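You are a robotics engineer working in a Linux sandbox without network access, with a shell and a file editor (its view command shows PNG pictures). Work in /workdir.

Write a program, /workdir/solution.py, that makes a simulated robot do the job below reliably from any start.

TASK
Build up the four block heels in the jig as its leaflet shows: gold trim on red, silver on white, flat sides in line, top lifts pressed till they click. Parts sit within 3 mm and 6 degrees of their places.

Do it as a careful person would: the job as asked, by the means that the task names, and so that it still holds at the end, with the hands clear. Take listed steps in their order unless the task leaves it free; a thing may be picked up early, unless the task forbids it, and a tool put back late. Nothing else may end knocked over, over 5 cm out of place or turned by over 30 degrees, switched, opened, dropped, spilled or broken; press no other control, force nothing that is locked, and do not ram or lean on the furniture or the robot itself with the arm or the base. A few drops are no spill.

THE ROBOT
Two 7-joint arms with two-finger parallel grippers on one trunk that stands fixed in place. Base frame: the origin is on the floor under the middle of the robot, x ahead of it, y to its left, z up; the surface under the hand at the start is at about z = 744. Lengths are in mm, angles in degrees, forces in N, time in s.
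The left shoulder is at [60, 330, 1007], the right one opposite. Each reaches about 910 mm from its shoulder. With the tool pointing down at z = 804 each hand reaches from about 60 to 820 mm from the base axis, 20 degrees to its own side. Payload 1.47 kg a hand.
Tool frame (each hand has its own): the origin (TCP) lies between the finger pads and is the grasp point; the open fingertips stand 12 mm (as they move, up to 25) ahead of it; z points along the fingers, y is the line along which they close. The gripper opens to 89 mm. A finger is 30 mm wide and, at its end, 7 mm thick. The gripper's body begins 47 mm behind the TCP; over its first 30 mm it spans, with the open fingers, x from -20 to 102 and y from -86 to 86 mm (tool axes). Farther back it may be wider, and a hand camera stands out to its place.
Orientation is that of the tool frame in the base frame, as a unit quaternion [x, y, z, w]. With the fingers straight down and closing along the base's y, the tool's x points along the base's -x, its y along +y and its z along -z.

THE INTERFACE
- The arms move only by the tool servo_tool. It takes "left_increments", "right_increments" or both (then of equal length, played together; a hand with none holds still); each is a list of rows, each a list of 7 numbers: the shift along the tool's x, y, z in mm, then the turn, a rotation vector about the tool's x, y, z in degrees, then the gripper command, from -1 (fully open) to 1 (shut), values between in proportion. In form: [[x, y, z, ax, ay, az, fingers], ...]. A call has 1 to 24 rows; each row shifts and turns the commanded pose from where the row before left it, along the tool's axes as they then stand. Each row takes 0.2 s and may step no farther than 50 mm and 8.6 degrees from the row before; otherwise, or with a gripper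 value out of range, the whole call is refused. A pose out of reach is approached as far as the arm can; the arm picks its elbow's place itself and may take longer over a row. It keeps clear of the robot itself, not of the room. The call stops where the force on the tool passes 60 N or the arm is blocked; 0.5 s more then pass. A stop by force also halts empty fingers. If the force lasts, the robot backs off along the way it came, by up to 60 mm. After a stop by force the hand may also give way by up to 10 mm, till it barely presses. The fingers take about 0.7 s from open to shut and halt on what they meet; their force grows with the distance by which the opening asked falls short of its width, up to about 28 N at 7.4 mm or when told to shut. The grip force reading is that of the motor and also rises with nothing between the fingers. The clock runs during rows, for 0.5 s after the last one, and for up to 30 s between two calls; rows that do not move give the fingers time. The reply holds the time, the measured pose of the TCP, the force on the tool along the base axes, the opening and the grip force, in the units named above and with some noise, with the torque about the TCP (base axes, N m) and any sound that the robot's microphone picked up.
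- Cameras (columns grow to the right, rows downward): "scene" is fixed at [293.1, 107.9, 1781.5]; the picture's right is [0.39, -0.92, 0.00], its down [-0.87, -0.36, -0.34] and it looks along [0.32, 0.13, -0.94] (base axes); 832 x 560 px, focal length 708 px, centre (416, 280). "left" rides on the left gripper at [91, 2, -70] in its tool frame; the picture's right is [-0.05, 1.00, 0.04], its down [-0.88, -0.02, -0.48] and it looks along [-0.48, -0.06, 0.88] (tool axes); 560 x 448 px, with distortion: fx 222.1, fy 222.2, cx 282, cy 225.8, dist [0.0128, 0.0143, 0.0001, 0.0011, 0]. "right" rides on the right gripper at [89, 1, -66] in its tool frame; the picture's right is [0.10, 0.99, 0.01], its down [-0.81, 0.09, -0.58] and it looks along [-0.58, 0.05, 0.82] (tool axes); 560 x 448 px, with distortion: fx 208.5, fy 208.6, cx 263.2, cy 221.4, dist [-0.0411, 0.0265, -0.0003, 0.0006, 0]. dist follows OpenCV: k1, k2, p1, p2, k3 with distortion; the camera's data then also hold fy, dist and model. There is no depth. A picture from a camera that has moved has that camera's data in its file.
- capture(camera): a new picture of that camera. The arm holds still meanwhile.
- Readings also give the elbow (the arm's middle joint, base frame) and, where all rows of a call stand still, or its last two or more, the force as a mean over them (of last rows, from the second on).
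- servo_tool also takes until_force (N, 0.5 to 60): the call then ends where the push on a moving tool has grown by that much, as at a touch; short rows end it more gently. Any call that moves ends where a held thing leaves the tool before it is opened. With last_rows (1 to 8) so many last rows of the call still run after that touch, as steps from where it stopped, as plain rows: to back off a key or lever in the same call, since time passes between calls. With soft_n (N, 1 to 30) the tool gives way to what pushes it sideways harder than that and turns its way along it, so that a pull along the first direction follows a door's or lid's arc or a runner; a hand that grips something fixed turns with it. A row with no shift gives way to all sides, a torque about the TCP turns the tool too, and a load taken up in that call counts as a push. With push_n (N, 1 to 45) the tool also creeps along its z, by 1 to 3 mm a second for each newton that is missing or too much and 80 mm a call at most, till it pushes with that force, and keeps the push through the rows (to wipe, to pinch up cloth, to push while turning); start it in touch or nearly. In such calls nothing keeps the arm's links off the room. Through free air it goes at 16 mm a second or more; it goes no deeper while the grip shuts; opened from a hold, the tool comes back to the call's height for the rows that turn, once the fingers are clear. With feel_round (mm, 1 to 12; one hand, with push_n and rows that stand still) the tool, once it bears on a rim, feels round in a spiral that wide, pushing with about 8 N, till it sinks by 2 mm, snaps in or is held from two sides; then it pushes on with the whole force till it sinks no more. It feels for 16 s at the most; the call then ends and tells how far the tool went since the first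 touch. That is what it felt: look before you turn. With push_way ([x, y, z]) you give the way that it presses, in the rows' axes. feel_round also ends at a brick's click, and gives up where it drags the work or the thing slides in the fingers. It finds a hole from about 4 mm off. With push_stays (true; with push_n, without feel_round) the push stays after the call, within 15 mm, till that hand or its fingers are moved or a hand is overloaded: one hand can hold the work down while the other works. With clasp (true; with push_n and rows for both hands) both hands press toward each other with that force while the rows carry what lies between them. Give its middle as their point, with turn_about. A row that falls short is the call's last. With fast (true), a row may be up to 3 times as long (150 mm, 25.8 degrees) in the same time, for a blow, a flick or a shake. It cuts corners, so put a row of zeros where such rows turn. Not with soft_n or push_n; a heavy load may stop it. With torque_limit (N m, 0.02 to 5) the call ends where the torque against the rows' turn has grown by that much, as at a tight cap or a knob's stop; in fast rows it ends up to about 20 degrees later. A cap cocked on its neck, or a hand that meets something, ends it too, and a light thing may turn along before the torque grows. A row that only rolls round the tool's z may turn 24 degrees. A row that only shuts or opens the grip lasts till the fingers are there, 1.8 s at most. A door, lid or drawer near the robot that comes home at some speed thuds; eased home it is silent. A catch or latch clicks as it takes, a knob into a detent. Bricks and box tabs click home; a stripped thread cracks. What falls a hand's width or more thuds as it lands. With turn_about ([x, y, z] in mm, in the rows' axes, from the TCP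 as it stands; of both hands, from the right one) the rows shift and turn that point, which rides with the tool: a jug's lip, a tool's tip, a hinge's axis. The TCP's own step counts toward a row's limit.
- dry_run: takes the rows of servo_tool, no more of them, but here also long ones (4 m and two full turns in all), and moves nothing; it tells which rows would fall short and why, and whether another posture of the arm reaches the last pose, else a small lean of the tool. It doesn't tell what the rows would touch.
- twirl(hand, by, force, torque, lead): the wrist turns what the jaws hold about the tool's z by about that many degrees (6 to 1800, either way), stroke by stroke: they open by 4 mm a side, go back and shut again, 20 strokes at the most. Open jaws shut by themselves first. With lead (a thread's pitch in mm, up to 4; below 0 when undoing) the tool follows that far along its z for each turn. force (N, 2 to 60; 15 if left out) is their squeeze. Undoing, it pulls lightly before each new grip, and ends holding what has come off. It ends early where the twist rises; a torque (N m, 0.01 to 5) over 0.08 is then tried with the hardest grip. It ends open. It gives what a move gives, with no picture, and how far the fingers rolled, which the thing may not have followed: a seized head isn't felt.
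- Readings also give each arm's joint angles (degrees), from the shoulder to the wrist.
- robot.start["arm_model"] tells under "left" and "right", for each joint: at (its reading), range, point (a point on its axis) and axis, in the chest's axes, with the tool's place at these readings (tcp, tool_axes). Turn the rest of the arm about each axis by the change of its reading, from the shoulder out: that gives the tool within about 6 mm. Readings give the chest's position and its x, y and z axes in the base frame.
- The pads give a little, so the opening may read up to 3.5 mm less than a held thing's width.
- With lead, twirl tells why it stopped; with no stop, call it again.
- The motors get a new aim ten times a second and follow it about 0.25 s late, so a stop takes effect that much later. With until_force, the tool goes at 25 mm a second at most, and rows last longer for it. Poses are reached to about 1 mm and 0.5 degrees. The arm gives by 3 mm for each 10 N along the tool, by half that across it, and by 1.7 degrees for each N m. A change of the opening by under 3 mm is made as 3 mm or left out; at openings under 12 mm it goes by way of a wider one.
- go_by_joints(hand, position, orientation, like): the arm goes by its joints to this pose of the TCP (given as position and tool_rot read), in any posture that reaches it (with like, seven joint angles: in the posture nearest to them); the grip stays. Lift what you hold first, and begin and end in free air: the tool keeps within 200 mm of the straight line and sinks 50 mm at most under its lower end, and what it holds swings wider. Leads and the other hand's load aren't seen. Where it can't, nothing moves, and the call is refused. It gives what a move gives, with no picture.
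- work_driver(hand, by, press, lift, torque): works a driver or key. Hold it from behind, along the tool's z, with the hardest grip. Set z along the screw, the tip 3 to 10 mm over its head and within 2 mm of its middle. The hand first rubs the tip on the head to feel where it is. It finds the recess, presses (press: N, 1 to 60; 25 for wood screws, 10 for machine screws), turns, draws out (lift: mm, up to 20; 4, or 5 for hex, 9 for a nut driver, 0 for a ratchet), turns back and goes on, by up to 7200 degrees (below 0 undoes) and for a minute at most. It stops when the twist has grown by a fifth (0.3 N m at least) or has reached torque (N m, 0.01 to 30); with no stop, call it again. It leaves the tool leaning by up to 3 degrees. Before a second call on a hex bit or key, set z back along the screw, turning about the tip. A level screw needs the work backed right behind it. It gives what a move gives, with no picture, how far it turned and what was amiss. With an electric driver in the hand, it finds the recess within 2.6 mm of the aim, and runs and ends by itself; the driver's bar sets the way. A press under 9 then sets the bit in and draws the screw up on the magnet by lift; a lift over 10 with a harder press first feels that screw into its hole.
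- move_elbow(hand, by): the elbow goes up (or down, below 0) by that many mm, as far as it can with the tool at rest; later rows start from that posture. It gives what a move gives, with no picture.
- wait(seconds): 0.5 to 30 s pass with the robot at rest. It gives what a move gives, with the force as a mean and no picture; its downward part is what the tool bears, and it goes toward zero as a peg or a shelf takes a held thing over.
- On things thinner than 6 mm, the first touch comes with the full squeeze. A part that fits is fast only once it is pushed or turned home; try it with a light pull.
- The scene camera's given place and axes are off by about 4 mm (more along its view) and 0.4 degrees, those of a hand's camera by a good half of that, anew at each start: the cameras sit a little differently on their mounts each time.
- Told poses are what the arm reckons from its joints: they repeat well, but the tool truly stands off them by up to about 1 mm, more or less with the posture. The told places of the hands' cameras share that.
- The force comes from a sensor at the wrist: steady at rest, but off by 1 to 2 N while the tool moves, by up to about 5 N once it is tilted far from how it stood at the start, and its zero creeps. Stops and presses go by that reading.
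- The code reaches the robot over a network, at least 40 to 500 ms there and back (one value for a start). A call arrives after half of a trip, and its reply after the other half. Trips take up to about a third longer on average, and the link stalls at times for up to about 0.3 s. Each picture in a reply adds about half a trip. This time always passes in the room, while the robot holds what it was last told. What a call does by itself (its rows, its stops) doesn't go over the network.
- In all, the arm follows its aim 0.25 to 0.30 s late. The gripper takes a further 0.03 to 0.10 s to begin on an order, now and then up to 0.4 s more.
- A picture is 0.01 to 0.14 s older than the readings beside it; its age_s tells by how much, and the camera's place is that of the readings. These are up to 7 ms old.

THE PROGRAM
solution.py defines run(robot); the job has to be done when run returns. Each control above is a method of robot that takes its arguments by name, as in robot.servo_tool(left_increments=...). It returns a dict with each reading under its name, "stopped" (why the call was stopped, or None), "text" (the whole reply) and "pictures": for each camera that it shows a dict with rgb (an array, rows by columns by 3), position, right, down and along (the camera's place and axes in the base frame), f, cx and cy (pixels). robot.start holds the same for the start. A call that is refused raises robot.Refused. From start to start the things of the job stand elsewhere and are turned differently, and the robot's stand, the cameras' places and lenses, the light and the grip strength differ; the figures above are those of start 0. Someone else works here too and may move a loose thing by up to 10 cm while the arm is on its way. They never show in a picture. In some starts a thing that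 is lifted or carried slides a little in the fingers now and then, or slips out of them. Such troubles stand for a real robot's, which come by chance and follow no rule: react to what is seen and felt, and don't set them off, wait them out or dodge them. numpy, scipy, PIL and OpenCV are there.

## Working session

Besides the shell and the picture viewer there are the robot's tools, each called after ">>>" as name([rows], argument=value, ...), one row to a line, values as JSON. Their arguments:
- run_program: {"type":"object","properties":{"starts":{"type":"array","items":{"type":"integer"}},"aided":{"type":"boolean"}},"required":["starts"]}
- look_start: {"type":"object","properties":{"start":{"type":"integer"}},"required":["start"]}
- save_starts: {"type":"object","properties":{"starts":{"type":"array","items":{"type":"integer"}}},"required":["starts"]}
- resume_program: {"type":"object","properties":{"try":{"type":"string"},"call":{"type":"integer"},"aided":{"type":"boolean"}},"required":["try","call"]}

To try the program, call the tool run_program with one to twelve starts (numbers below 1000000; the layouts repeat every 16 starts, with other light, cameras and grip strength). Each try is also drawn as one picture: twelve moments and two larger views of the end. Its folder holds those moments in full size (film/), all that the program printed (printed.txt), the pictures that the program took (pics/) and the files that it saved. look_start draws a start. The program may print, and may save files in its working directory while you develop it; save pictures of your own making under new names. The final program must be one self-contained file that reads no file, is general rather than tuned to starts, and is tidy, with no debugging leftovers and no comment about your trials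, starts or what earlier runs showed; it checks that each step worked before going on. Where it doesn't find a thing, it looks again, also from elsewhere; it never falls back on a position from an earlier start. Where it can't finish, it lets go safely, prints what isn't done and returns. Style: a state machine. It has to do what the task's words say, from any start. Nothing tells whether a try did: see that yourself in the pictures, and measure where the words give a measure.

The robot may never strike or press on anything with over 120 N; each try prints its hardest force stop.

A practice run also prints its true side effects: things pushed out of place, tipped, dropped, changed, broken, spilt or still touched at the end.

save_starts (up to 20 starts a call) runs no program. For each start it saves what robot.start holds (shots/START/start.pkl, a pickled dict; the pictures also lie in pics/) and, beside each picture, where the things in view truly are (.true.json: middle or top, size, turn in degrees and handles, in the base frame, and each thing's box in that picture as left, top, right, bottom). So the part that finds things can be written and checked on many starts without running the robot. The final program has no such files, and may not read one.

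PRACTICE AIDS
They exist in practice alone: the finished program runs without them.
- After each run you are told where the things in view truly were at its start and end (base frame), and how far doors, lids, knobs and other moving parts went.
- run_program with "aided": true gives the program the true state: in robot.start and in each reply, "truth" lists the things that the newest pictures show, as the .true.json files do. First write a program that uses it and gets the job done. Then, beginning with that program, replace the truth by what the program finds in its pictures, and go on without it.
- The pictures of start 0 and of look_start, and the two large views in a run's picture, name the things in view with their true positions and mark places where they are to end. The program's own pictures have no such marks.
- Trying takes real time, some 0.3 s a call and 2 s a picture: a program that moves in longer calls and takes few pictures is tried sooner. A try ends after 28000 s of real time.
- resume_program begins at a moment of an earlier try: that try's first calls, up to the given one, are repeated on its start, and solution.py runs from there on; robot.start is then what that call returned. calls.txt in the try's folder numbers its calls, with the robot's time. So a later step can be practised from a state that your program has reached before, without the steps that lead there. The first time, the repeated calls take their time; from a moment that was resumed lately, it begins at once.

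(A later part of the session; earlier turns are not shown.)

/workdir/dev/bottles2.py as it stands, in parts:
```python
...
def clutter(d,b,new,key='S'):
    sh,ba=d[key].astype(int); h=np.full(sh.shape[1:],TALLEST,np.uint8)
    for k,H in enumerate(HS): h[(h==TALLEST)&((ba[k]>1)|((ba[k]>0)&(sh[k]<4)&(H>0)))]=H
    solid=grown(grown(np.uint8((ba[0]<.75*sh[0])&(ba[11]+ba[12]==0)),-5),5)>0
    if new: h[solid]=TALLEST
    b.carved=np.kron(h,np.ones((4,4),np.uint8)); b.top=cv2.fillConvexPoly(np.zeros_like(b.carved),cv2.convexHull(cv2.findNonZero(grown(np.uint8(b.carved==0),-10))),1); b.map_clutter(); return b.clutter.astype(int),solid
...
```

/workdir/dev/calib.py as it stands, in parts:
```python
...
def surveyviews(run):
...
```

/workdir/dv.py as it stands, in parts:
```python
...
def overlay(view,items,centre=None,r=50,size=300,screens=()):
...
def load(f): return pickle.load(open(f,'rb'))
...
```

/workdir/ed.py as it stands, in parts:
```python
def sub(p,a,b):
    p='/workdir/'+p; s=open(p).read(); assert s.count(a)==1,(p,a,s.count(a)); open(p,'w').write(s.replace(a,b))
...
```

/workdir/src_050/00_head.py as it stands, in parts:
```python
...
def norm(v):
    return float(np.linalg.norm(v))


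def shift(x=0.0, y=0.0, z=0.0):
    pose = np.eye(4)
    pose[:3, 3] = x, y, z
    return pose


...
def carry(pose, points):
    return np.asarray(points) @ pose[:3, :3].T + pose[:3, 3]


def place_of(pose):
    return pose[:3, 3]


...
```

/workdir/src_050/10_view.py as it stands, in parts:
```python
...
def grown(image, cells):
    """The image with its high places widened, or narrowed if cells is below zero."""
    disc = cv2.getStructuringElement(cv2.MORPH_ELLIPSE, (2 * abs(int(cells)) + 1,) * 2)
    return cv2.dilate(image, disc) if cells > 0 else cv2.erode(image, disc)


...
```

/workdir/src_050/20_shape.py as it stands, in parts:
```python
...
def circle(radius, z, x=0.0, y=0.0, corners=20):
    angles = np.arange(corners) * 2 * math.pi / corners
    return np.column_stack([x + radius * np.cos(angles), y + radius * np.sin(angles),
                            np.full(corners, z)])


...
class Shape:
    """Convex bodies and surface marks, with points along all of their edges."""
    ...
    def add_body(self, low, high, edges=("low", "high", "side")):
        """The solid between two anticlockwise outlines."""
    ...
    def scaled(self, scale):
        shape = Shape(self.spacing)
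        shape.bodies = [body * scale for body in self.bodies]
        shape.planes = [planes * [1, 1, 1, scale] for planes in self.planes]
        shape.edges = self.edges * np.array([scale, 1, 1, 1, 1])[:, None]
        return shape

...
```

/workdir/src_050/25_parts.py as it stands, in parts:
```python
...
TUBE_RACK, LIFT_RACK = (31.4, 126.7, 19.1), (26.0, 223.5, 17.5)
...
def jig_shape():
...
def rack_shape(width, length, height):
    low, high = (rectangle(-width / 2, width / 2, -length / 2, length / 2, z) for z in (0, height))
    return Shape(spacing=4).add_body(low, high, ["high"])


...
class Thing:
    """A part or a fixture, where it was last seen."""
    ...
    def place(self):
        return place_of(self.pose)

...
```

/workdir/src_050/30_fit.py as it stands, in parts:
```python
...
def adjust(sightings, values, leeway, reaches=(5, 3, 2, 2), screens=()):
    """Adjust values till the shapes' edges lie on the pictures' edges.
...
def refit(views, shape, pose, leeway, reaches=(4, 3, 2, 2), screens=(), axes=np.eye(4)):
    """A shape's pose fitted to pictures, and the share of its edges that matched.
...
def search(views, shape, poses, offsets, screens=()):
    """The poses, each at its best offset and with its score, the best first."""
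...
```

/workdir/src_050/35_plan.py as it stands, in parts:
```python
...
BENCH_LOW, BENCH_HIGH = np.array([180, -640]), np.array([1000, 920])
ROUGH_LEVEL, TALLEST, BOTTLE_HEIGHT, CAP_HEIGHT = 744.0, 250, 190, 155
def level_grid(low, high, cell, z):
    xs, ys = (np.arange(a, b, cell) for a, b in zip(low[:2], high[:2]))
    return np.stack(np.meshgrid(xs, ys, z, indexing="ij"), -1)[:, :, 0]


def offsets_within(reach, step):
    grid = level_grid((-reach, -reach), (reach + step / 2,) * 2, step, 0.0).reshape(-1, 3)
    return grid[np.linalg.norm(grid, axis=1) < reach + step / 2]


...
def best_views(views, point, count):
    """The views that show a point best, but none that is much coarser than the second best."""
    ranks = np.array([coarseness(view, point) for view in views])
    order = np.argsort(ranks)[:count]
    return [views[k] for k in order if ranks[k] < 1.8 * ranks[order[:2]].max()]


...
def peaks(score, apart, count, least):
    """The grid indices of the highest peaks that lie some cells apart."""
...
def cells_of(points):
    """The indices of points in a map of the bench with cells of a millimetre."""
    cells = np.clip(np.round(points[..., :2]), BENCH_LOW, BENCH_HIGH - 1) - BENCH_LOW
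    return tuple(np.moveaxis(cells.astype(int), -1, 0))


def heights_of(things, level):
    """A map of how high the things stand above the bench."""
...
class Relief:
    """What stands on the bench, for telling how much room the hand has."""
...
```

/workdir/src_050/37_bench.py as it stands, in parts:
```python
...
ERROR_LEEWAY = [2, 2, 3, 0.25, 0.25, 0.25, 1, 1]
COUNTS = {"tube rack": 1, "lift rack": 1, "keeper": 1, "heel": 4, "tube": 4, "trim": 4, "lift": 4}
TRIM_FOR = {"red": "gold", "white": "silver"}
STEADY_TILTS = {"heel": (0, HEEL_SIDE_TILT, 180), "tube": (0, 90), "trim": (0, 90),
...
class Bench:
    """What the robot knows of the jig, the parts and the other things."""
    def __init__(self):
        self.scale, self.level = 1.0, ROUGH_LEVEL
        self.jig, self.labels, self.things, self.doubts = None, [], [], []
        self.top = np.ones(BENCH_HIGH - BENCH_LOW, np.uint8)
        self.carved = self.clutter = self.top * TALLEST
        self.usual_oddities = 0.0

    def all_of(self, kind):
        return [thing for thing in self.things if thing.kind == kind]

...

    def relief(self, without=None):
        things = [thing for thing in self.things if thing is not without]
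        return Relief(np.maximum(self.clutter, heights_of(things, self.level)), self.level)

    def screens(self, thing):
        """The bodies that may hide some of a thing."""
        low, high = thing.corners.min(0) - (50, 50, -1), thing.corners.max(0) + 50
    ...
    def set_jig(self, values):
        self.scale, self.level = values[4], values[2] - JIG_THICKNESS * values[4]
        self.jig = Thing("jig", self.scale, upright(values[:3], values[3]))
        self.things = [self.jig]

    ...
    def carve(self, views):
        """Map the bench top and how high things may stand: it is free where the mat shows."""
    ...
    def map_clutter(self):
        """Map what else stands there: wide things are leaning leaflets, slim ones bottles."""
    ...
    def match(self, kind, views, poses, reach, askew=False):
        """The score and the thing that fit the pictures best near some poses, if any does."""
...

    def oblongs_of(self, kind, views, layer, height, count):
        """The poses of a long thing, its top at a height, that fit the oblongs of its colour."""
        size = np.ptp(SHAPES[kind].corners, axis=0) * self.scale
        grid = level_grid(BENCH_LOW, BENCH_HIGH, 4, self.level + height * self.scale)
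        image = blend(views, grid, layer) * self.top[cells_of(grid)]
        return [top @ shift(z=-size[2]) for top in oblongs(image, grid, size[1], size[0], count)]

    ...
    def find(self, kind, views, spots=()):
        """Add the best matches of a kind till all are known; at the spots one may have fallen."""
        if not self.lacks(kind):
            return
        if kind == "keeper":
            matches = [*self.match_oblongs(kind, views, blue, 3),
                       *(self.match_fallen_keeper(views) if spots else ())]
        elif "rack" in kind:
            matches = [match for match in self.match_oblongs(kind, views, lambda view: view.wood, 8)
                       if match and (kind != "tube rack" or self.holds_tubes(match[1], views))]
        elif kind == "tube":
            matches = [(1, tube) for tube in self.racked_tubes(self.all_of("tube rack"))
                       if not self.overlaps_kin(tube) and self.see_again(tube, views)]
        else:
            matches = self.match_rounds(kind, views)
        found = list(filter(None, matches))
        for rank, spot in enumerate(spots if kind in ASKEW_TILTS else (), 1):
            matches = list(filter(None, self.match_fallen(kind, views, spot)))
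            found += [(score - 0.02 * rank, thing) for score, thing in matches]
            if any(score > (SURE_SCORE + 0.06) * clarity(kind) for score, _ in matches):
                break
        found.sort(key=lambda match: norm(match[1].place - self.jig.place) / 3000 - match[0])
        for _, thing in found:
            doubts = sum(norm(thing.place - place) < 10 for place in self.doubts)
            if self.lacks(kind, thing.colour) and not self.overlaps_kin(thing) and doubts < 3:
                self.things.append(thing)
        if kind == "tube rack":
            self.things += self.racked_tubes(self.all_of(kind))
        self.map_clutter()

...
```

```bash
cd /workdir && cat src/20_shape.py src/25_parts.py src/30_fit.py
```

```text
# ----------------------------------------------------------------- shapes

def circle(radius, z, x=0.0, y=0.0, corners=20):
    angles = np.arange(corners) * 2 * math.pi / corners
    return np.column_stack([x + radius * np.cos(angles), y + radius * np.sin(angles),
                            np.full(corners, z)])


def rectangle(x0, x1, y0, y1, z):
    return np.array([[x0, y0, z], [x1, y0, z], [x1, y1, z], [x0, y1, z]], float)


def d_outline(flat, corner, middle, side, back, z, corners=17):
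    """A heel's outline round its bore: flat side toward -x, round back toward +x."""
    angles = np.linspace(-math.pi / 2, math.pi / 2, corners)
    arc = np.column_stack([middle + (back - middle) * np.cos(angles), side * np.sin(angles),
                           np.full(corners, z)])
    return np.vstack([[-flat, -corner, z], arc, [-flat, corner, z]])


class Shape:
    """Convex bodies and surface marks, with points along all of their edges."""

    def __init__(self, spacing=2.5):
        self.spacing = spacing
        self.bodies, self.planes = [], []
        self.edges = np.zeros((0, 5, 3))

    def add_edge(self, a, b, one, other, widths=(99.0, 99.0)):
        """An edge between two faces, given by their normals and their widths."""
        count = max(1, round(norm(b - a) / self.spacing))
        rows = np.empty((count, 5, 3))
        rows[:, 0] = a + np.outer((np.arange(count) + 0.5) / count, b - a)
        sharp = one is other or one @ other < 0.7
        rows[:, 1:] = unit(b - a), one, other, (*widths, sharp)
        self.edges = np.concatenate([self.edges, rows])

    def add_body(self, low, high, edges=("low", "high", "side")):
        """The solid between two anticlockwise outlines."""
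        self.bodies.append(np.vstack([low, high]))
        planes = ConvexHull(self.bodies[-1]).equations
        self.planes.append(np.unique(planes.round(4), axis=0))
        sides = unit(np.cross(np.roll(low, -1, 0) - low, high - low))
        height, width = high[0, 2] - low[0, 2], np.ptp(high[:, :2], axis=0).min()
        for i, side in enumerate(sides):
            j = (i + 1) % len(sides)
            if "low" in edges:
                self.add_edge(low[i], low[j], -Z, side, (width, height))
            if "high" in edges:
                self.add_edge(high[i], high[j], Z, side, (width, height))
            if "side" in edges:
                self.add_edge(low[i], high[i], sides[i - 1], side, (width, width))
        return self

    def add_mark(self, outline, closed=True, width=99.0):
        """A line on a top face, so far from the next edge."""
        for a, b in zip(outline if closed else outline[:-1], np.roll(outline, -1, 0)):
            self.add_edge(a, b, Z, Z, (width, width))
        return self

    def scaled(self, scale):
        shape = Shape(self.spacing)
        shape.bodies = [body * scale for body in self.bodies]
        shape.planes = [planes * [1, 1, 1, scale] for planes in self.planes]
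        shape.edges = self.edges * np.array([scale, 1, 1, 1, 1])[:, None]
        return shape

    @property
    def corners(self):
        return np.vstack(self.bodies)

    def grounded(self, pose):
        """The pose, turned as the given one, in which the shape touches down at the origin."""
        corners = carry(pose, self.corners)
        low, high = corners.min(0), corners.max(0)
        return shift(*-(low + high)[:2] / 2, -low[2]) @ pose

    def holds(self, points):
        return np.any([(points @ planes[:, :3].T + planes[:, 3]).max(1) < 0
                       for planes in self.planes], 0)

    def exits(self, starts, ends, margin=0.0):
        """At what share of its length each line leaves the shape; 0 where it misses it."""
        shares = np.zeros(len(starts))
        for planes in self.planes:
            depth = starts @ planes[:, :3].T + planes[:, 3] - margin
            slope = (ends - starts) @ planes[:, :3].T
            slope[np.abs(slope) < 1e-9] = 1e-9
            enter = np.where(slope < 0, -depth / slope, 0).max(1, initial=0)
            leave = np.where(slope > 0, -depth / slope, 1).min(1, initial=1)
            shares = np.maximum(shares, leave * (enter < leave))
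        return shares

    def hides(self, points, eye, margin=-0.15):
        return self.exits(points, eye, margin) > 0

    def edges_seen(self, eye, focal):
        """The indices of the edge points that show as edges from the eye."""
        points, _, one, other, facts = self.edges.transpose(1, 0, 2)
        sight = eye - points
        sight *= focal / (sight * sight).sum(1, keepdims=True)
        first = (one * sight).sum(1) * facts[:, 0]
        second = (other * sight).sum(1) * facts[:, 1]
        outline = (first > 0) != (second > 0)
        crease = (facts[:, 2] > 0) & (np.minimum(first, second) > 2.5)
        seen = np.flatnonzero(outline | crease)
        return seen[~self.hides(points[seen], eye)]


# ---------------------------------------- the kit's measures, before scaling

JIG_THICKNESS = 11.9
NEST_PITCH, NEST_HEIGHT = 69.87, 7.8
PIN_X, PIN_Y, PIN_HEIGHT = -33.13, 147.5, 19.0
LABEL_X = (-58.9, -45.2)
KEEPER_LENGTH, KEEPER_WIDTH, KEEPER_HEIGHT, KEEPER_FEET = 318.7, 17.3, 12.6, 3.4
HEEL_FOOT, HEEL_TOP, HEEL_HEIGHT, HEEL_BORE = 22.6, 16.75, 44.0, 4.45
HEEL_SIDE_TILT = 97.9
TUBE_RADIUS, TUBE_BORE, TUBE_LENGTH = 3.75, 1.8, 34.7
TRIM_RADIUS, TRIM_HEIGHT = 16.55, 7.9
LIFT_HEIGHT, LIFT_PIN, LIFT_TILT = 7.9, 11.4, 36.5
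TUBE_RACK, LIFT_RACK = (31.4, 126.7, 19.1), (26.0, 223.5, 17.5)
TUBE_PITCH, TUBE_OVER_BENCH, TUBE_TOP = 31.1, 39.3, 51.0


def jig_shape():
    shape = Shape(spacing=4)
    shape.add_body(rectangle(-59.6, 47.5, -169.2, 169.2, -JIG_THICKNESS),
                   rectangle(-58.9, 46.8, -168.5, 168.5, 0), ["high"])
    for y in np.arange(-1.5, 2) * NEST_PITCH:
        shape.add_mark(rectangle(*LABEL_X, y - 21.35, y + 21.35, 0), closed=False)
        inner, outer = (d_outline(12, r, 0, r, r - 0.3, NEST_HEIGHT, 9) for r in (25.2, 30.35))
        shape.add_mark(np.vstack([outer, inner[::-1]]) + Y * y)
    for y in (-PIN_Y, PIN_Y):
        shape.add_body(circle(3.65, 0, PIN_X, y), circle(3.65, PIN_HEIGHT - 1.5, PIN_X, y),
                       ["low", "side"])
        shape.add_mark(circle(2.3, PIN_HEIGHT, PIN_X, y, 10))
    return shape


def keeper_shape():
    shape = Shape(spacing=3)
    x, end, foot = KEEPER_WIDTH / 2, KEEPER_LENGTH / 2, 135.9
    for y0, y1, z, edges in ((-end, end, KEEPER_FEET, "high"), (-foot, foot, KEEPER_FEET, "low"),
                             (-end, -foot, 0, "low"), (foot, end, 0, "low")):
        shape.add_body(rectangle(-x, x, y0, y1, z), rectangle(-x, x, y0, y1, KEEPER_HEIGHT),
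                       [edges])
    for y in (-PIN_Y, PIN_Y):
        shape.add_mark(circle(3.9, KEEPER_HEIGHT, 0, y))
    return shape


def heel_shape():
    foot = d_outline(22.75, 21.45, 0, HEEL_FOOT, 22.45, 0)
    top = d_outline(16.6, 15.9, 0, HEEL_TOP, HEEL_TOP, HEEL_HEIGHT)
    core = d_outline(13.9, 13.3, 0, 14.05, 14.05, HEEL_HEIGHT)
    shape = Shape().add_body(foot, top).add_mark(core, width=2.7)
    return shape.add_mark(circle(HEEL_BORE, HEEL_HEIGHT))


def tube_shape():
    shape = Shape().add_body(circle(TUBE_RADIUS, 0), circle(TUBE_RADIUS, TUBE_LENGTH))
    return shape.add_mark(circle(TUBE_BORE, TUBE_LENGTH, corners=12))


def trim_shape():
    low, high = (d_outline(TRIM_RADIUS, 15.8, 0, TRIM_RADIUS, TRIM_RADIUS, z)
                 for z in (0, TRIM_HEIGHT))
    return Shape().add_body(low, high).add_mark(circle(4.95, TRIM_HEIGHT))


def lift_shape():
    low, high = (d_outline(16.5, 15.5, 0, 16.2, 16.2, z) for z in (0, LIFT_HEIGHT))
    pin = (circle(1.5, z, corners=12) for z in (-LIFT_PIN, 0))
    return Shape().add_body(low, high).add_body(*pin, [])


def rack_shape(width, length, height):
    low, high = (rectangle(-width / 2, width / 2, -length / 2, length / 2, z) for z in (0, height))
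    return Shape(spacing=4).add_body(low, high, ["high"])


SHAPES = {"jig": jig_shape(), "tube rack": rack_shape(*TUBE_RACK),
          "lift rack": rack_shape(*LIFT_RACK), "heel": heel_shape(), "keeper": keeper_shape(),
          "tube": tube_shape(), "trim": trim_shape(), "lift": lift_shape()}
HEIGHTS = {"heel": HEEL_HEIGHT, "keeper": KEEPER_HEIGHT, "tube": TUBE_LENGTH,
           "trim": TRIM_HEIGHT, "lift": LIFT_HEIGHT}


class Thing:
    """A part or a fixture, where it was last seen."""

    def __init__(self, kind, scale, pose, colour=None):
        self.kind, self.pose, self.colour = kind, pose, colour
        self.shape = SHAPES[kind].scaled(scale)

    @property
    def place(self):
        return place_of(self.pose)

    @property
    def corners(self):
        return carry(self.pose, self.shape.corners)

    @property
    def body(self):
        return self.shape, self.pose


# ---------------------------------------------- fitting shapes to pictures

def edge_pixels(view, shape, pose, screens=()):
    """A shape's visible edge points: their indices, pixels and normals in the picture."""
    eye = view.eye
    seen = shape.edges_seen(carry(inverse(pose), eye), view.focal[0])
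    points = carry(pose, shape.edges[seen, 0])
    pixels = view.project(points)
    run = view.project(points + shape.edges[seen, 1] @ pose[:3, :3].T) - pixels
    keep = view.shows(pixels)
    keep &= np.linalg.norm(run, axis=1) > 0.3 * view.focal[0] / norm(place_of(pose) - eye)
    for other, other_pose in screens:
        back = inverse(other_pose)
        keep &= ~other.hides(carry(back, points), carry(back, eye), margin=0.8)
    return seen[keep], pixels[keep], unit(run[keep, ::-1] * [1, -1])


def find_edges(view, pixels, normals, reach):
    """How far along its normal each point's edge lies, and how clear that edge is."""
    offsets = np.arange(-reach - 1.5, reach + 1.6, 0.5)
    line = pixels[:, None] + offsets[:, None] * normals[:, None]
    along = (normals[:, ::-1] * [1, -1])[:, None]
    profile = sum(sample(view.rgb, line + k * along) for k in (-1, 0, 1)) / 3
    slope = np.linalg.norm(profile[:, 2:] - profile[:, :-2], axis=2)
    before, here, after = slope[:, :-2], slope[:, 1:-1], slope[:, 2:]
    offsets = offsets[2:-2]
    merit = np.sqrt(here) * np.exp(-0.5 * (offsets / reach) ** 2)
    merit *= (here >= before) & (here > after)
    rows, best = np.arange(len(pixels)), merit.argmax(1)
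    before, here, after = before[rows, best], here[rows, best], after[rows, best]
    fine = 0.25 * (after - before) / np.maximum(2 * here - before - after, 1e-6)
    clearness = np.clip((here - 3) / 9, 0, 1) * (merit[rows, best] > 0)
    return offsets[best] + np.clip(fine, -0.5, 0.5), clearness


def adjust(sightings, values, leeway, reaches=(5, 3, 2, 2), screens=()):
    """Adjust values till the shapes' edges lie on the pictures' edges.

    sightings(values) lists (view, shape, pose); leeway tells how far each value may be
    off.  Returns the values, and for each sighting the share of its edges that matched.
    """
    first, leeway = np.array(values, float), np.asarray(leeway, float)
    values, shares = first.copy(), []
    for reach in reaches:
        matches = []
        for view, shape, pose in sightings(values):
            seen, pixels, normals = edge_pixels(view, shape, pose, screens)
            matches.append((seen, pixels, normals, *find_edges(view, pixels, normals, reach)))

        def travel(trial):
            return np.concatenate([
                ((view.project(carry(pose, shape.edges[seen, 0])) - pixels) * normals).sum(1)
                for (view, shape, pose), (seen, pixels, normals, _, _)
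                in zip(sightings(trial), matches)])

        slopes = np.column_stack([travel(values + step) / 1e-5 for step in np.diag(leeway) * 1e-5])
        wanted = np.concatenate([match[3] for match in matches])
        clearness = np.concatenate([match[4] for match in matches])
        step = np.zeros(len(values))
        for width in np.geomspace(reach, 0.25 * reach, 5):
            weights = clearness / (1 + ((wanted - slopes @ step) / width) ** 2) ** 2
            step = np.linalg.solve((slopes.T * weights) @ slopes + np.eye(len(values)),
                                   slopes.T @ (weights * wanted) - (values - first) / leeway)
        values += step * leeway
        matched = (np.abs(wanted - slopes @ step) < 1.0) * np.minimum(2 * clearness, 1)
        ends = np.cumsum([len(match[0]) for match in matches])[:-1]
        shares = [part.mean() if len(part) > 7 else np.nan for part in np.split(matched, ends)]
    sightings(values)
    return values, np.array(shares)


def edge_scores(view, shape, pose, offsets, screens=()):
    """How much edge the picture has along a shape's edges, for each offset of the shape."""
    _, pixels, normals = edge_pixels(view, shape, pose, screens)
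    moves = view.project(place_of(pose) + offsets) - view.project(place_of(pose))
    places = np.clip(np.float32(pixels) + np.float32(moves[:, None]), 0, np.float32(view.size - 1))
    angles = np.round(np.arctan2(normals[:, 1], normals[:, 0]) * 2 * DIRECTIONS / math.pi)
    quarters, ways = np.divmod(angles, DIRECTIONS)
    places[..., 1] += ways * view.size[1]
    strengths = np.float32(sample(view.edge_maps.reshape(-1, view.size[0]), places)) - 128
    return strengths @ np.float32(1 - quarters % 2 * 2) / 127 / (len(pixels) + 5)


def refit(views, shape, pose, leeway, reaches=(4, 3, 2, 2), screens=(), axes=np.eye(4)):
    """A shape's pose fitted to pictures, and the share of its edges that matched.

    leeway holds three shifts and three turns, along and about the given axes.
    """
    frame = moved_to(axes, place_of(pose))

    def posed(values):
        return frame @ shift(*values[:3]) @ turn(values[3:]) @ inverse(frame) @ pose

    values, shares = adjust(lambda trial: [(view, shape, posed(trial)) for view in views],
                            np.zeros(6), leeway, reaches, screens)
    shares = shares[np.isfinite(shares)]
    return posed(values), float(shares.mean()) if len(shares) else 0.0


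def search(views, shape, poses, offsets, screens=()):
    """The poses, each at its best offset and with its score, the best first."""
    found = []
    for pose in poses:
        scores = np.mean([edge_scores(view, shape, pose, offsets, screens) for view in views], 0)
        found.append((scores.max(), shift(*offsets[scores.argmax()]) @ pose))
    return sorted(found, key=lambda item: -item[0])


def dark_spot(view, point, radius):
    """Where a hole lies near a point and level with it, and how dark it is against its rim."""
    spots = point + offsets_within(3.5, 0.15)
    patterns = offsets_within(0.8 * radius, radius / 4), circle(radius + 1.1, 0)
    inside, rim = (np.log(sample(view.light, view.project(spots[:, None] + pattern)) + 25)
                   for pattern in patterns)
    best = (rim.mean(1) - inside.mean(1)).argmax()
    return spots[best], np.percentile(rim[best], 15) - np.percentile(inside[best], 15)
```

```bash
cd /workdir; cat dev/calib.py; cat > t.py <<'EOF'
from dev.calib import *
run='046_start143'
r=load(f'dev/cal_/{run}.pkl')['new']; vs,E=surveyviews(run); E[0][:],E[1][:]=r['E']; b=Bench(); b.set_jig(r['J'])
sh=Shape(3).add_body(circle(30,0),circle(30,110),['low','side']).add_body(circle(17,140),circle(17,162))
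P=shift(518,-310,b.level)
bv=best_views(vs,place_of(P)+Z*80,4)
cv2.imwrite('v/bot.png',np.hstack([overlay(v,[(sh,P)],place_of(P)+Z*90,90,380) for v in bv])[...,::-1])
EOF
python3 t.py
```

```text
import dv
from dv import *
from dev.pc import *
import os
class R: pass
def surveyviews(run):
    E={'left':np.zeros(8),'right':np.zeros(8)}; vs=[]
    caps=sorted(glob.glob(f'runs/{run}/cap*.pkl'))
    if caps:
        for f in caps[:18]: vs.append(mkview(load(f),E))
        return vs,list(E.values())
    start=run.split('start')[1]
    r=R(); r.start=load(f'shots/{start}/start.pkl'); H=Hands(r,None); A={a.side:a for a in H.arms}
    fs=sorted([f for f in glob.glob(f'runs/{run}/pics/*.json') if '/000_' not in f],key=lambda f:int(os.path.basename(f).split('_')[0]))
    for f in fs[:18]:
        a=A[f.split('_')[-1][:-5]]; d=json.load(open(f)); d['rgb']=np.array(Image.open(f[:-4]+'png').convert('RGB'))
        v=View(d,E[a.side]); v.raw=d["rgb"]; v.mask_hand(v.told@inverse(a.camera),88.8); vs.append(v)
    return vs,list(E.values())
def scores(b,vs): return np.array([edge_scores(v,*b.jig.body,np.zeros((1,3)))[0] for v in vs])
def shares(b,vs):
    return adjust(lambda x:[(v,*b.jig.body) for v in vs],[0],[1],(2,))[1]
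if __name__=='__main__':
    vs,E=surveyviews(sys.argv[1]); b=Bench(); t=time.time()
    b.find_jig(vs[:10]); print(b.jig.place,b.scale,time.time()-t); b.calibrate(vs[:10],E); print(b.jig.place,b.scale,E,time.time()-t); b.calibrate(vs,E);print(b.jig.place,b.scale,E,time.time()-t)
    print(scores(b,vs)); print(shares(b,vs))
    J=[*b.jig.place,yaw_of(b.jig.pose),b.scale]; E0=np.array(E)
    for d in np.vstack([np.eye(3),-np.eye(3)])*4:
        b.set_jig(J); E[0][:]=E0[0]; E[1][:]=E0[1]; E[0][:3]+=d
        b.calibrate(vs,E); print(d,b.jig.place,b.scale,E,shares(b,vs)[10:],scores(b,vs)[10:])
```

View /workdir/v/bot.png

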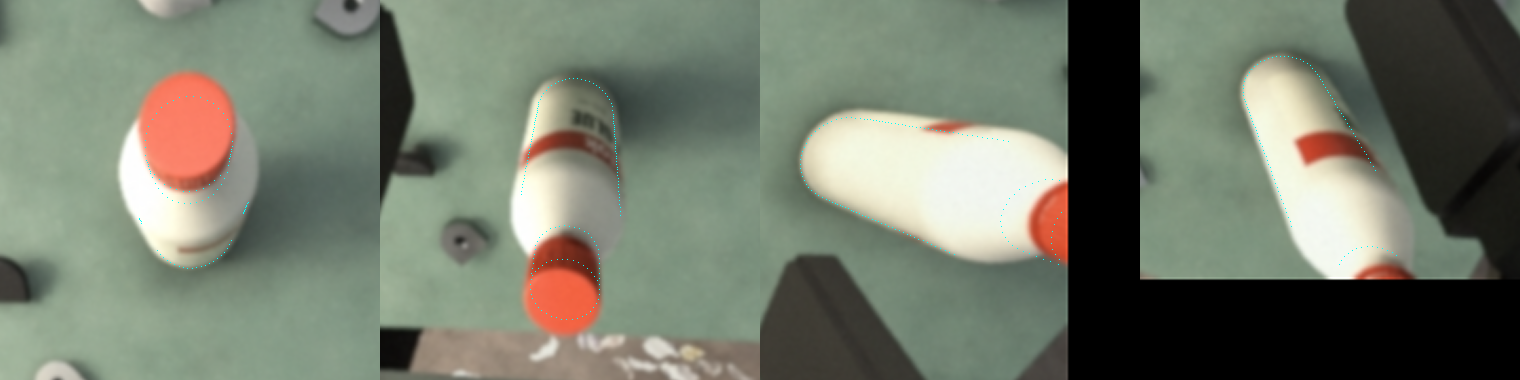

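```bash
cd /workdir && cat > dev/bottlefit.py <<'EOF'
from dev.calib import *
BOT=Shape(3).add_body(circle(32,4),circle(32,115),['low','side']).add_body(circle(17,152),circle(17,175))
for cf in sorted(glob.glob('dev/cal_/*'))[::-1][int(sys.argv[1]):56:2]:
    run=cf[9:-4]
    r=load(cf)['new']; vs,E=surveyviews(run); E[0][:],E[1][:]=r['E']; b=Bench(); b.set_jig(r['J'])
    b.things+=[Thing(k,b.scale,p,c) for k,p,c in load(f'dev/find_/{run}.pkl')['things']]
    b.carve(vs)
    lab,n=ndimage.label(b.clutter==BOTTLE_HEIGHT); dist=ndimage.distance_transform_edt(b.clutter>=150); out=''
    for k in range(1,n+1):
        if (lab==k).sum()<3000: continue
        c=np.array(ndimage.center_of_mass(lab==k))+BENCH_LOW; p=np.append(c,b.level)
        bv=best_views(vs,p+Z*80,4)
        if len(bv)<2: continue
        best=max((search([v.halved for v in bv],BOT.scaled(s),[shift(*p)],offsets_within(30,2))[0]+(s,) for s in (.94,1,1.06)),key=lambda x:x[0])
        pose,share=refit(bv,BOT.scaled(best[2]),best[1],(3,3,.1,.01,.01,.01))
        if best[0]>.22:
            out+=f' | {place_of(pose)[:2].round().astype(int)} d{norm(place_of(pose)-b.jig.place):.0f} s{best[0]:.2f} k{best[2]} m{dist[cells_of(carry(pose,circle(32*best[2],0)))].min():.0f}'
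    print(run[9:],out,flush=True)
EOF
(python3 -m dev.bottlefit 0 > v/bf0.txt 2>&1 & python3 -m dev.bottlefit 1 > v/bf1.txt 2>&1; wait); cat v/bf0.txt v/bf1.txt
```

```text
145  | [844 -50] d380 s0.52 k1 m17
143  | [ 520 -309] d346 s0.52 k1 m17
141  | [483 451] d399 s0.40 k1 m0
139  | [775 890] d566 s0.23 k1.06 m0
137 
135  | [ 397 -457] d485 s0.48 k1 m16 | [831 743] d795 s0.28 k1.06 m9 | [905 197] d372 s0.55 k1.06 m17
130 
126  | [366 628] d494 s0.40 k1 m10 | [848 655] d554 s0.28 k1.06 m16 | [ 861 -203] d481 s0.52 k1 m17
124  | [491 378] d350 s0.46 k1 m18
133  | [416 531] d555 s0.44 k1 m15
131 
128 
121  | [ 716 -437] d460 s0.42 k0.94 m15 | [903 326] d465 s0.51 k1 m15
119  | [903 198] d371 s0.56 k1 m17
117  | [ 407 -380] d456 s0.56 k1 m17 | [414 534] d557 s0.38 k1 m13
115 
113  | [848 715] d550 s0.29 k1 m16 | [844 -50] d381 s0.48 k1 m17
111  | [ 521 -308] d345 s0.53 k1 m19
72  | [382 481] d444 s0.52 k1 m17 | [ 661 -347] d451 s0.52 k1 m18
66 
64  | [432 490] d281 s0.47 k1.06 m16
62  | [366 630] d494 s0.39 k1 m14 | [849 654] d554 s0.30 k1.06 m16 | [ 860 -202] d481 s0.57 k1 m17
107 
109  | [463 576] d523 s0.38 k1 m12
105  | [833 757] d801 s0.28 k1 m4 | [905 326] d467 s0.44 k1.06 m16
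103 
100 
58 
144 
142  | [366 626] d492 s0.33 k0.94 m0 | [ 861 -203] d481 s0.58 k1 m16
140  | [492 377] d350 s0.43 k1 m9
138 
136  | [374 487] d455 s0.37 k1 m10 | [791 863] d783 s0.26 k1.06 m0
134  | [399 532] d531 s0.50 k1 m16 | [819 786] d795 s0.29 k0.94 m0
127  | [ 521 -307] d345 s0.54 k1 m19
125  | [484 450] d397 s0.41 k1 m11
123  | [773 903] d577 s0.23 k0.94 m0
132 
129  | [844 -49] d380 s0.47 k1 m16
122  | [371 476] d437 s0.39 k1 m17
120  | [382 484] d446 s0.35 k1 m15
118  | [428 360] d361 s0.38 k1 m12 | [877 385] d467 s0.53 k1 m15
116  | [847 771] d802 s0.28 k1 m4
114 
112  | [433 489] d279 s0.41 k1 m16
110  | [366 629] d495 s0.33 k1 m5 | [ 861 -204] d481 s0.58 k1 m16 | [859 653] d558 s0.29 k1.06 m6
67  | [ 851 -178] d359 s0.53 k1 m18
65  | [844 -50] d381 s0.51 k1 m17
63  | [ 520 -308] d345 s0.56 k1 m19
108  | [493 377] d349 s0.49 k1 m17
101  | [337 481] d546 s0.32 k0.94 m13
106 
104  | [373 489] d457 s0.40 k1 m16
102  | [427 358] d359 s0.36 k1 m14 | [821 782] d792 s0.28 k1 m0 | [876 384] d466 s0.53 k1 m17
59 
57  | [911 334] d476 s0.30 k1.06 m14
```

```bash
cd /workdir; cat ed.py; cat dev/devjob.py | head -70
```

```text
def sub(p,a,b):
    p='/workdir/'+p; s=open(p).read(); assert s.count(a)==1,(p,a,s.count(a)); open(p,'w').write(s.replace(a,b))
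def between(p,a,b,new):
    p='/workdir/'+p; s=open(p).read(); i=s.index(a); j=s.index(b,i) if b else len(s); open(p,'w').write(s[:i]+new+s[j:])


import traceback
NAMES={'heel':'block heel','keeper':'keeper','tube':'tube','trim':'trim','lift':'lift'}
class DevJob(Job):
    def __init__(s, robot):
        super().__init__(robot); s.robot=robot; s.k=0; globals()['note']=s.note
        names=[n for n in vars(Job) if not n.startswith('_')]
        for name in names[names.index('survey'):]: setattr(s,name,s.wrapped(name,getattr(s,name)))
        if 'RESUME' in globals():
            d=pickle.load(open(RESUME,'rb')); b=s.bench; b.set_jig(d['jig']); b.labels=d['labels']; b.top=cv2.imdecode(d['top'],0); b.clutter=cv2.imdecode(d['clutter'],0)
            b.carved=cv2.imdecode(d.get('carved',d['clutter']),0); b.things+=[Thing(k,b.scale,p,c) for k,p,c in d['things']]
            for t,(i,done) in zip(s.steps,d['steps']): t.part,t.done=b.things[i] if i else None,done
            for a,e in zip(s.hands.arms,d['E']): a.errors[:len(e)]=e; a.grip=float(np.clip(1-2*a.gap/FULL_GAP,-1,1))
            s.survey=s.choose; s.lost_at=np.array(globals().get("LOST",b.jig.place),float)
    def wrapped(s,name,f):
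        def g():
            s.robot.tag=f'{s.step}'.replace(' ','')+'-'+name; t=time.process_time()
            if name=='choose': s.dump()
            s.robot.note('STATE',s.step,name,'call',s.robot.n)
            try: r=f()
            except Trouble as e: s.robot.note('TROUBLE',s.step,name,e); raise
            if name in('measure_jig','find_parts'): s.robot.note('jig',s.bench.jig.place,round(yaw_of(s.bench.jig.pose),2),'level',round(s.bench.level,2),'scale',round(s.bench.scale,3),*[a.errors for a in s.hands.arms],s.bench.labels)
            if name=='find_parts': s.robot.note('found',len(s.bench.things))
            if name=='choose' and r==s.approach: s.robot.note('PLAN',s.step,s.arm.side,s.part.place,f't{tilt_of(s.part.pose):.0f}>{tilt_of(s.plan.goal):.0f} g{s.plan.grasp.good_for}','lean',round(180-tilt_of(s.part.pose@s.plan.grasp.tool)),round(180-tilt_of(s.plan.goal@s.plan.grasp.tool)),'yaw',round(yaw_of(s.plan.grasp.tool)),'final' if s.plan.final else f'RELAY {place_of(s.plan.goal)}')
            return r
        g.__name__=name
        return g
    def dump(s):
        b=s.bench
        d=dict(jig=[*b.jig.place,yaw_of(b.jig.pose),b.scale],labels=b.labels,top=cv2.imencode('.png',b.top)[1],carved=cv2.imencode('.png',b.carved)[1],clutter=cv2.imencode('.png',b.clutter)[1],things=[(t.kind,t.pose,t.colour) for t in b.things[1:]],E=[a.errors for a in s.hands.arms],steps=[(b.things.index(t.part) if t.part in b.things else None,t.done) for t in s.steps])
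        pickle.dump(d,open(f'state{s.robot.n:04d}.pkl','wb'))
    def err(s,thing,pose):
        c=[t for t in (s.robot.truth or []) if NAMES.get(thing.kind,'#') in t['name']]
        if not c: return ''
        k=thing.shape.corners; mid=carry(pose,(k.min(0)+k.max(0))/2); t=min(c,key=lambda t:norm(mid-t['centre']))
        return f"true-est {np.round(t['centre']-mid,1)} yaw {wrap(t['yaw']+90-yaw_of(pose)) if thing.kind!='tube' else 0:.1f} tilt {t['tilt']}/{tilt_of(pose):.1f}"
    def note(s,what,*a):
        if what in('seen','held'):
            thing,pose,share,view=a; old=view.tool@s.arm.hold if what=='held' else thing.pose
            d=place_of(pose)-place_of(old); r=turn_of(pose@inverse(old))
            if what=='held': d=d@view.tool[:3,:3]; r=r@view.tool[:3,:3]
            s.robot.note(what,thing.kind,f'share {share:.2f} moved',d,'turned',r.round(1),s.err(thing,pose))
            im=cv2.resize(view.rgb,None,fx=2,fy=2,interpolation=cv2.INTER_CUBIC).clip(0,255).astype(np.uint8)
            for p in edge_pixels(view,thing.shape,pose,s.bench.screens(thing) if what=='seen' else ())[1]: cv2.circle(im,(int(round(2*p[0]+.5)),int(round(2*p[1]+.5))),1,(0,255,255),-1)
            if thing.kind not in('jig','keeper'): im=cv2.getRectSubPix(im,(280,280),tuple(map(float,2*view.project(carry(pose,thing.shape.corners.mean(0))))))
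            cv2.imwrite(f'ov{s.robot.n:04d}_{s.robot.tag}_{what}_{thing.kind}.jpg',im[...,::-1])
        elif what=='lost':
            s.dump()
            cv2.imwrite(f'lost{s.robot.n:04d}.jpg',np.hstack([v.rgb for v in a[0]])[...,::-1].astype(np.uint8))
            s.robot.note('! lost at',a[1].round(),[(t['centre'],t['yaw'],t['tilt']) for t in s.robot.truth or [] if NAMES[s.step.kind] in t['name'] and 'rack' not in t['name'] and norm((t['centre']-a[1])[:2])<130])
        else: s.robot.note(what,*a)
def run(robot):
    robot=Logged(robot)
    try: DevJob(robot).run()
    except Exception: print(traceback.format_exc()[-900:])
```

```bash
cd /workdir && python3 - <<'EOF'
from ed import *
sub('src/25_parts.py','''SHAPES = {"jig": jig_shape(), "tube rack": rack_shape(*TUBE_RACK),
''','''def bottle_shape():
    foot, shoulder, neck, top = circle(32, 3), circle(32, 118), circle(17, 152), circle(17, 175)
    shape = Shape(spacing=4).add_body(foot, shoulder, ["low", "side"])
    return shape.add_body(shoulder, neck, []).add_body(neck, top)


SHAPES = {"jig": jig_shape(), "bottle": bottle_shape(), "tube rack": rack_shape(*TUBE_RACK),
''')
sub('src/37_bench.py','''COUNTS = {"tube rack": 1, "lift rack": 1, "keeper": 1, "heel": 4, "tube": 4, "trim": 4, "lift": 4}
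''','''COUNTS = {"bottle": 4, "tube rack": 1, "lift rack": 1,
          "keeper": 1, "heel": 4, "tube": 4, "trim": 4, "lift": 4}
WIDE_BERTH, NARROW_BERTH = 18, 6
''')
sub('src/37_bench.py','''        self.usual_oddities = 0.0
''','''        self.usual_oddities, self.berth = 0.0, WIDE_BERTH
''')
sub('src/37_bench.py','''    def relief(self, without=None):
        things = [thing for thing in self.things if thing is not without]
        return Relief(np.maximum(self.clutter, heights_of(things, self.level)), self.level)
''','''    def relief(self, without=None):
        """All that is in the way; the bottles topple easily and are given a berth."""
        things = heights_of([thing for thing in self.things if thing is not without], self.level)
        shunned = grown(heights_of(self.all_of("bottle"), self.level - self.berth), self.berth)
        return Relief(np.max([self.clutter, things, shunned], 0), self.level)
''')
sub('src/37_bench.py','''    def oblongs_of(self,''','''    def match_bottles(self, views):
        """The matches of a bottle where something tall stands."""
        grid = level_grid(BENCH_LOW, BENCH_HIGH, 4, self.level)
        tall = cv2.blur(np.float32(self.clutter[cells_of(grid)] == BOTTLE_HEIGHT), (25, 25))
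        for at in peaks(tall, 10, 20, 0.4):
            yield self.match("bottle", views, [shift(*grid[at])], 30)

    def oblongs_of(self,''')
sub('src/37_bench.py','''        elif "rack" in kind:
''','''        elif kind == "bottle":
            matches = self.match_bottles(views)
        elif "rack" in kind:
''')
EOF
cat > dev/bottlefit2.py <<'EOF'
from dev.calib import *
dv.SURE_SCORE=0.15; dv.SURE_SHARE=0.3
for cf in sorted(glob.glob('dev/cal_/*'))[::-1][int(sys.argv[1]):44:2]:
    run=cf[9:-4]
    r=load(cf)['new']; vs,E=surveyviews(run); E[0][:],E[1][:]=r['E']; b=Bench(); b.set_jig(r['J'])
    b.carve(vs); out=f'{b.scale:.2f}'; t0=time.time(); b.find('bottle',vs); t0=time.time()-t0
    for t in b.all_of('bottle'):
        bv=best_views(vs,t.place,5); sc=search(bv,t.shape,[t.pose],np.zeros((1,3)))[0][0]; sh=refit(bv,t.shape,t.pose,[.01]*6,(2,))[1]
        v,s2=adjust(lambda x:[(v,t.shape.scaled(x[2]),shift(*x[:2])@t.pose) for v in bv],[0,0,1],[3,3,.05],(6,4,3,2))
        out+=f' | {t.place[:2].round().astype(int)} s{sc:.2f} sh{sh:.2f} k{v[2]*b.scale:.2f} {np.nanmean(s2):.2f}'
    print(run[9:],out,flush=True)
EOF
(python3 -m dev.bottlefit2 0 > v/bf0b.txt 2>&1 & python3 -m dev.bottlefit2 1 > v/bf1b.txt 2>&1; wait); cat v/bf0b.txt v/bf1b.txt
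```

```text
145 1.08 | [847 -48] s0.37 sh0.53 k1.03 0.84 | [854 718] s0.23 sh0.44 k1.08 0.43
143 1.01 | [ 520 -309] s0.49 sh0.70 k1.03 0.80
141 1.10 | [487 452] s0.24 sh0.35 k1.03 0.75
139 1.02 | [245 808] s0.30 sh0.78 k1.02 0.79 | [775 935] s0.26 sh0.43 k1.02 0.44
137 0.99
135 1.07 | [906 197] s0.55 sh0.68 k1.04 0.87 | [ 396 -460] s0.35 sh0.50 k1.00 0.53
130 1.10
126 1.00 | [ 861 -203] s0.51 sh0.70 k0.99 0.70 | [365 629] s0.38 sh0.69 k1.02 0.78 | [849 653] s0.19 sh0.38 k1.00 0.42
124 1.02 | [492 377] s0.41 sh0.79 k1.03 0.79
133 0.99 | [416 531] s0.41 sh0.78 k1.00 0.79
131 1.07 | [295 553] s0.25 sh0.62 k1.03 0.68 | [758 849] s0.25 sh0.46 k1.00 0.40
128 1.00 | [288 540] s0.32 sh0.54 k1.00 0.60 | [867 754] s0.23 sh0.39 k1.01 0.37
121 1.00 | [903 326] s0.50 sh0.69 k0.99 0.65 | [ 719 -438] s0.47 sh0.76 k1.03 0.91 | [833 756] s0.26 sh0.41 k0.97 0.44
119 1.07 | [906 197] s0.43 sh0.58 k1.03 0.85
117 0.99 | [ 407 -380] s0.46 sh0.71 k1.01 0.80 | [414 533] s0.34 sh0.66 k1.01 0.76
115 1.07 | [296 554] s0.28 sh0.53 k1.03 0.67
113 1.08 | [847 -48] s0.40 sh0.56 k1.04 0.80 | [854 718] s0.23 sh0.41 k1.09 0.42
111 1.01 | [ 521 -309] s0.50 sh0.70 k1.00 0.69
72 1.09 | [ 662 -348] s0.38 sh0.45 k1.04 0.85 | [380 484] s0.40 sh0.46 k1.04 0.83
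66 1.10 | [806 626] s0.24 sh0.31 k1.08 0.41 | [801 694] s0.25 sh0.41 k1.08 0.43
64 1.00 | [433 489] s0.40 sh0.66 k1.04 0.85 | [291 540] s0.45 sh0.66 k0.99 0.70 | [867 754] s0.22 sh0.43 k1.00 0.42 | [619 862] s0.23 sh0.49 k0.99 0.48
62 1.00 | [ 861 -202] s0.56 sh0.75 k1.00 0.74 | [365 630] s0.41 sh0.79 k1.02 0.80 | [843 653] s0.22 sh0.35 k0.98 0.37
144 1.00 | [621 844] s0.25 sh0.48 k1.00 0.47 | [863 753] s0.13 sh0.47 k0.99 0.44
142 1.00 | [ 862 -202] s0.53 sh0.70 k1.00 0.66 | [365 629] s0.35 sh0.58 k0.99 0.62 | [847 653] s0.23 sh0.41 k1.01 0.44
140 1.02 | [493 376] s0.38 sh0.81 k1.03 0.79
138 0.98
136 1.10 | [371 488] s0.34 sh0.59 k1.04 0.80 | [794 889] s0.27 sh0.45 k1.08 0.46
134 1.00 | [399 532] s0.39 sh0.75 k0.99 0.76 | [821 788] s0.28 sh0.51 k1.00 0.51
127 1.00 | [ 521 -308] s0.54 sh0.76 k1.02 0.82 | [ 911 -351] s0.56 sh0.75 k1.02 0.97 | [1019 -373] s0.05 sh0.10 k0.99 0.12
125 1.10 | [481 451] s0.23 sh0.46 k1.02 0.75
123 1.02 | [972 -50] s0.30 sh0.35 k1.00 1.00 | [775 890] s0.21 sh0.47 k1.00 0.47
132 1.10
129 1.08 | [846 -49] s0.36 sh0.45 k1.03 0.82
122 0.98 | [371 476] s0.31 sh0.57 k1.00 0.64
120 1.10 | [379 482] s0.26 sh0.55 k1.04 0.76
118 1.00 | [877 385] s0.49 sh0.64 k1.00 0.63 | [428 360] s0.34 sh0.65 k1.03 0.77
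116 1.10
114 1.10
112 1.00 | [432 490] s0.41 sh0.70 k1.03 0.84 | [291 541] s0.41 sh0.65 k0.99 0.69 | [622 844] s0.25 sh0.46 k0.99 0.46 | [867 756] s0.23 sh0.43 k1.00 0.41
110 1.01 | [ 861 -204] s0.53 sh0.66 k1.00 0.71 | [366 630] s0.39 sh0.74 k1.02 0.73 | [851 652] s0.22 sh0.43 k1.01 0.45
67 1.07 | [ 853 -178] s0.45 sh0.60 k1.03 0.78
65 1.08 | [846 -48] s0.37 sh0.43 k1.03 0.86 | [853 718] s0.22 sh0.42 k1.08 0.44
63 1.00 | [ 520 -308] s0.53 sh0.78 k1.03 0.85
108 1.02 | [492 377] s0.44 sh0.76 k0.99 0.56
```

```bash
cd /workdir && python3 - <<'EOF'
from ed import *
sub('src/25_parts.py','''    foot, shoulder, neck, top = circle(32, 3), circle(32, 118), circle(17, 152), circle(17, 175)
''','''    """A glue bottle; it is no part of the kit, and is not scaled with it."""
    foot, shoulder, neck, top = map(circle, (33, 33, 17.5, 17.5), (3, 122, 156.5, 180))
''')
sub('src/25_parts.py','SHAPES[kind].scaled(scale)','SHAPES[kind].scaled(1 if kind == "bottle" else scale)')
EOF
cat > dev/bottlefit2.py <<'EOF'
from dev.calib import *
for cf in sorted(glob.glob('dev/cal_/*'))[::-1][int(sys.argv[1]):48:2]:
    run=cf[9:-4]
    r=load(cf)['new']; vs,E=surveyviews(run); E[0][:],E[1][:]=r['E']; b=Bench(); b.set_jig(r['J'])
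    b.carve(vs); t0=time.time(); old=b.clutter.copy(); b.find('bottle',vs); out=f'{time.time()-t0:.1f}s'
    for t in b.all_of('bottle'):
        bv=best_views(vs,t.place,5); sc=search(bv,t.shape,[t.pose],np.zeros((1,3)))[0][0]; sh=refit(bv,t.shape,t.pose,[.01]*6,(2,))[1]
        left=(b.clutter[cells_of(t.place+offsets_within(75,2))]>20).mean()
        out+=f' | {t.place[:2].round().astype(int)} s{sc:.2f} sh{sh:.2f} left{left:.2f}'
    print(run[9:],out,flush=True)
    b.things+=[Thing(k,b.scale,p,c) for k,p,c in load(f'dev/find_/{run}.pkl')['things']]; b.map_clutter()
    h=b.relief().layers[...,0]
    im=cv2.resize(cv2.applyColorMap(np.uint8(np.sqrt(h/250.)*255),cv2.COLORMAP_JET)[::-1,::-1],None,fx=.25,fy=.25); cv2.putText(im,run[9:],(5,195),0,.5,(255,255,255)); cv2.imwrite(f'v/rel_{run[9:]}.png',im)
EOF
(python3 -m dev.bottlefit2 0 > v/bf0b.txt 2>&1 & python3 -m dev.bottlefit2 1 > v/bf1b.txt 2>&1; wait); cat v/bf0b.txt v/bf1b.txt; python3 -c "
import cv2,numpy as np
cv2.imwrite('v/rels.png',np.vstack([np.hstack([cv2.imread(f'v/rel_{130+4*r+c}.png') for c in range(4)]) for r in range(4)]))"
```

```text
145 3.3s | [845 -49] s0.52 sh0.85 left0.03
143 3.2s | [ 521 -309] s0.50 sh0.82 left0.00
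141 4.4s | [484 451] s0.41 sh0.74 left0.00
139 2.9s
137 2.9s
135 3.5s | [905 197] s0.55 sh0.86 left0.00 | [ 397 -458] s0.36 sh0.59 left0.32
130 2.7s
126 3.4s | [ 862 -203] s0.52 sh0.84 left0.04 | [365 629] s0.36 sh0.76 left0.00
124 3.1s | [492 377] s0.40 sh0.78 left0.00
133 3.2s | [415 533] s0.42 sh0.83 left0.01
131 2.9s
128 3.7s | [288 540] s0.29 sh0.51 left0.22
121 3.7s | [ 719 -440] s0.51 sh0.91 left0.34 | [904 327] s0.49 sh0.80 left0.09
119 3.0s | [905 197] s0.52 sh0.85 left0.00
117 4.9s | [ 406 -381] s0.52 sh0.84 left0.06
115 3.2s
113 3.0s | [845 -49] s0.50 sh0.83 left0.03
111 4.1s | [ 521 -309] s0.50 sh0.82 left0.00
72 4.9s | [ 660 -348] s0.59 sh0.89 left0.13 | [381 482] s0.49 sh0.86 left0.03
66 4.5s
64 3.4s | [432 490] s0.47 sh0.86 left0.00
62 3.6s | [ 862 -202] s0.55 sh0.86 left0.00 | [365 630] s0.40 sh0.76 left0.00
107 2.9s | [973 -51] s0.58 sh0.98 left0.00
109 3.4s | [462 576] s0.39 sh0.71 left0.01
144 2.2s
142 3.3s | [ 862 -203] s0.54 sh0.85 left0.05
140 2.8s | [493 376] s0.38 sh0.79 left0.00
138 2.2s
136 2.1s | [373 489] s0.38 sh0.78 left0.00
134 3.7s | [398 533] s0.40 sh0.79 left0.00
127 3.1s | [ 912 -350] s0.60 sh0.94 left0.21 | [ 522 -308] s0.54 sh0.88 left0.00
125 3.1s | [485 450] s0.40 sh0.76 left0.00
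123 2.9s | [973 -51] s0.37 sh0.77 left0.03
132 3.0s
129 2.9s | [845 -49] s0.48 sh0.83 left0.03
122 2.9s | [370 477] s0.35 sh0.77 left0.00
120 2.8s | [381 483] s0.35 sh0.76 left0.12
118 3.3s | [878 385] s0.52 sh0.87 left0.03 | [427 360] s0.36 sh0.79 left0.00
116 2.9s
114 3.4s
112 2.9s | [432 491] s0.44 sh0.84 left0.00 | [290 541] s0.38 sh0.69 left0.32
110 3.8s | [ 862 -204] s0.53 sh0.87 left0.00 | [365 630] s0.38 sh0.74 left0.00
67 3.6s | [ 852 -178] s0.50 sh0.81 left0.03
65 3.0s | [845 -49] s0.49 sh0.87 left0.00
63 3.7s | [ 521 -309] s0.54 sh0.84 left0.00
108 3.7s | [492 377] s0.44 sh0.81 left0.00
101 3.3s
106 2.7s
```

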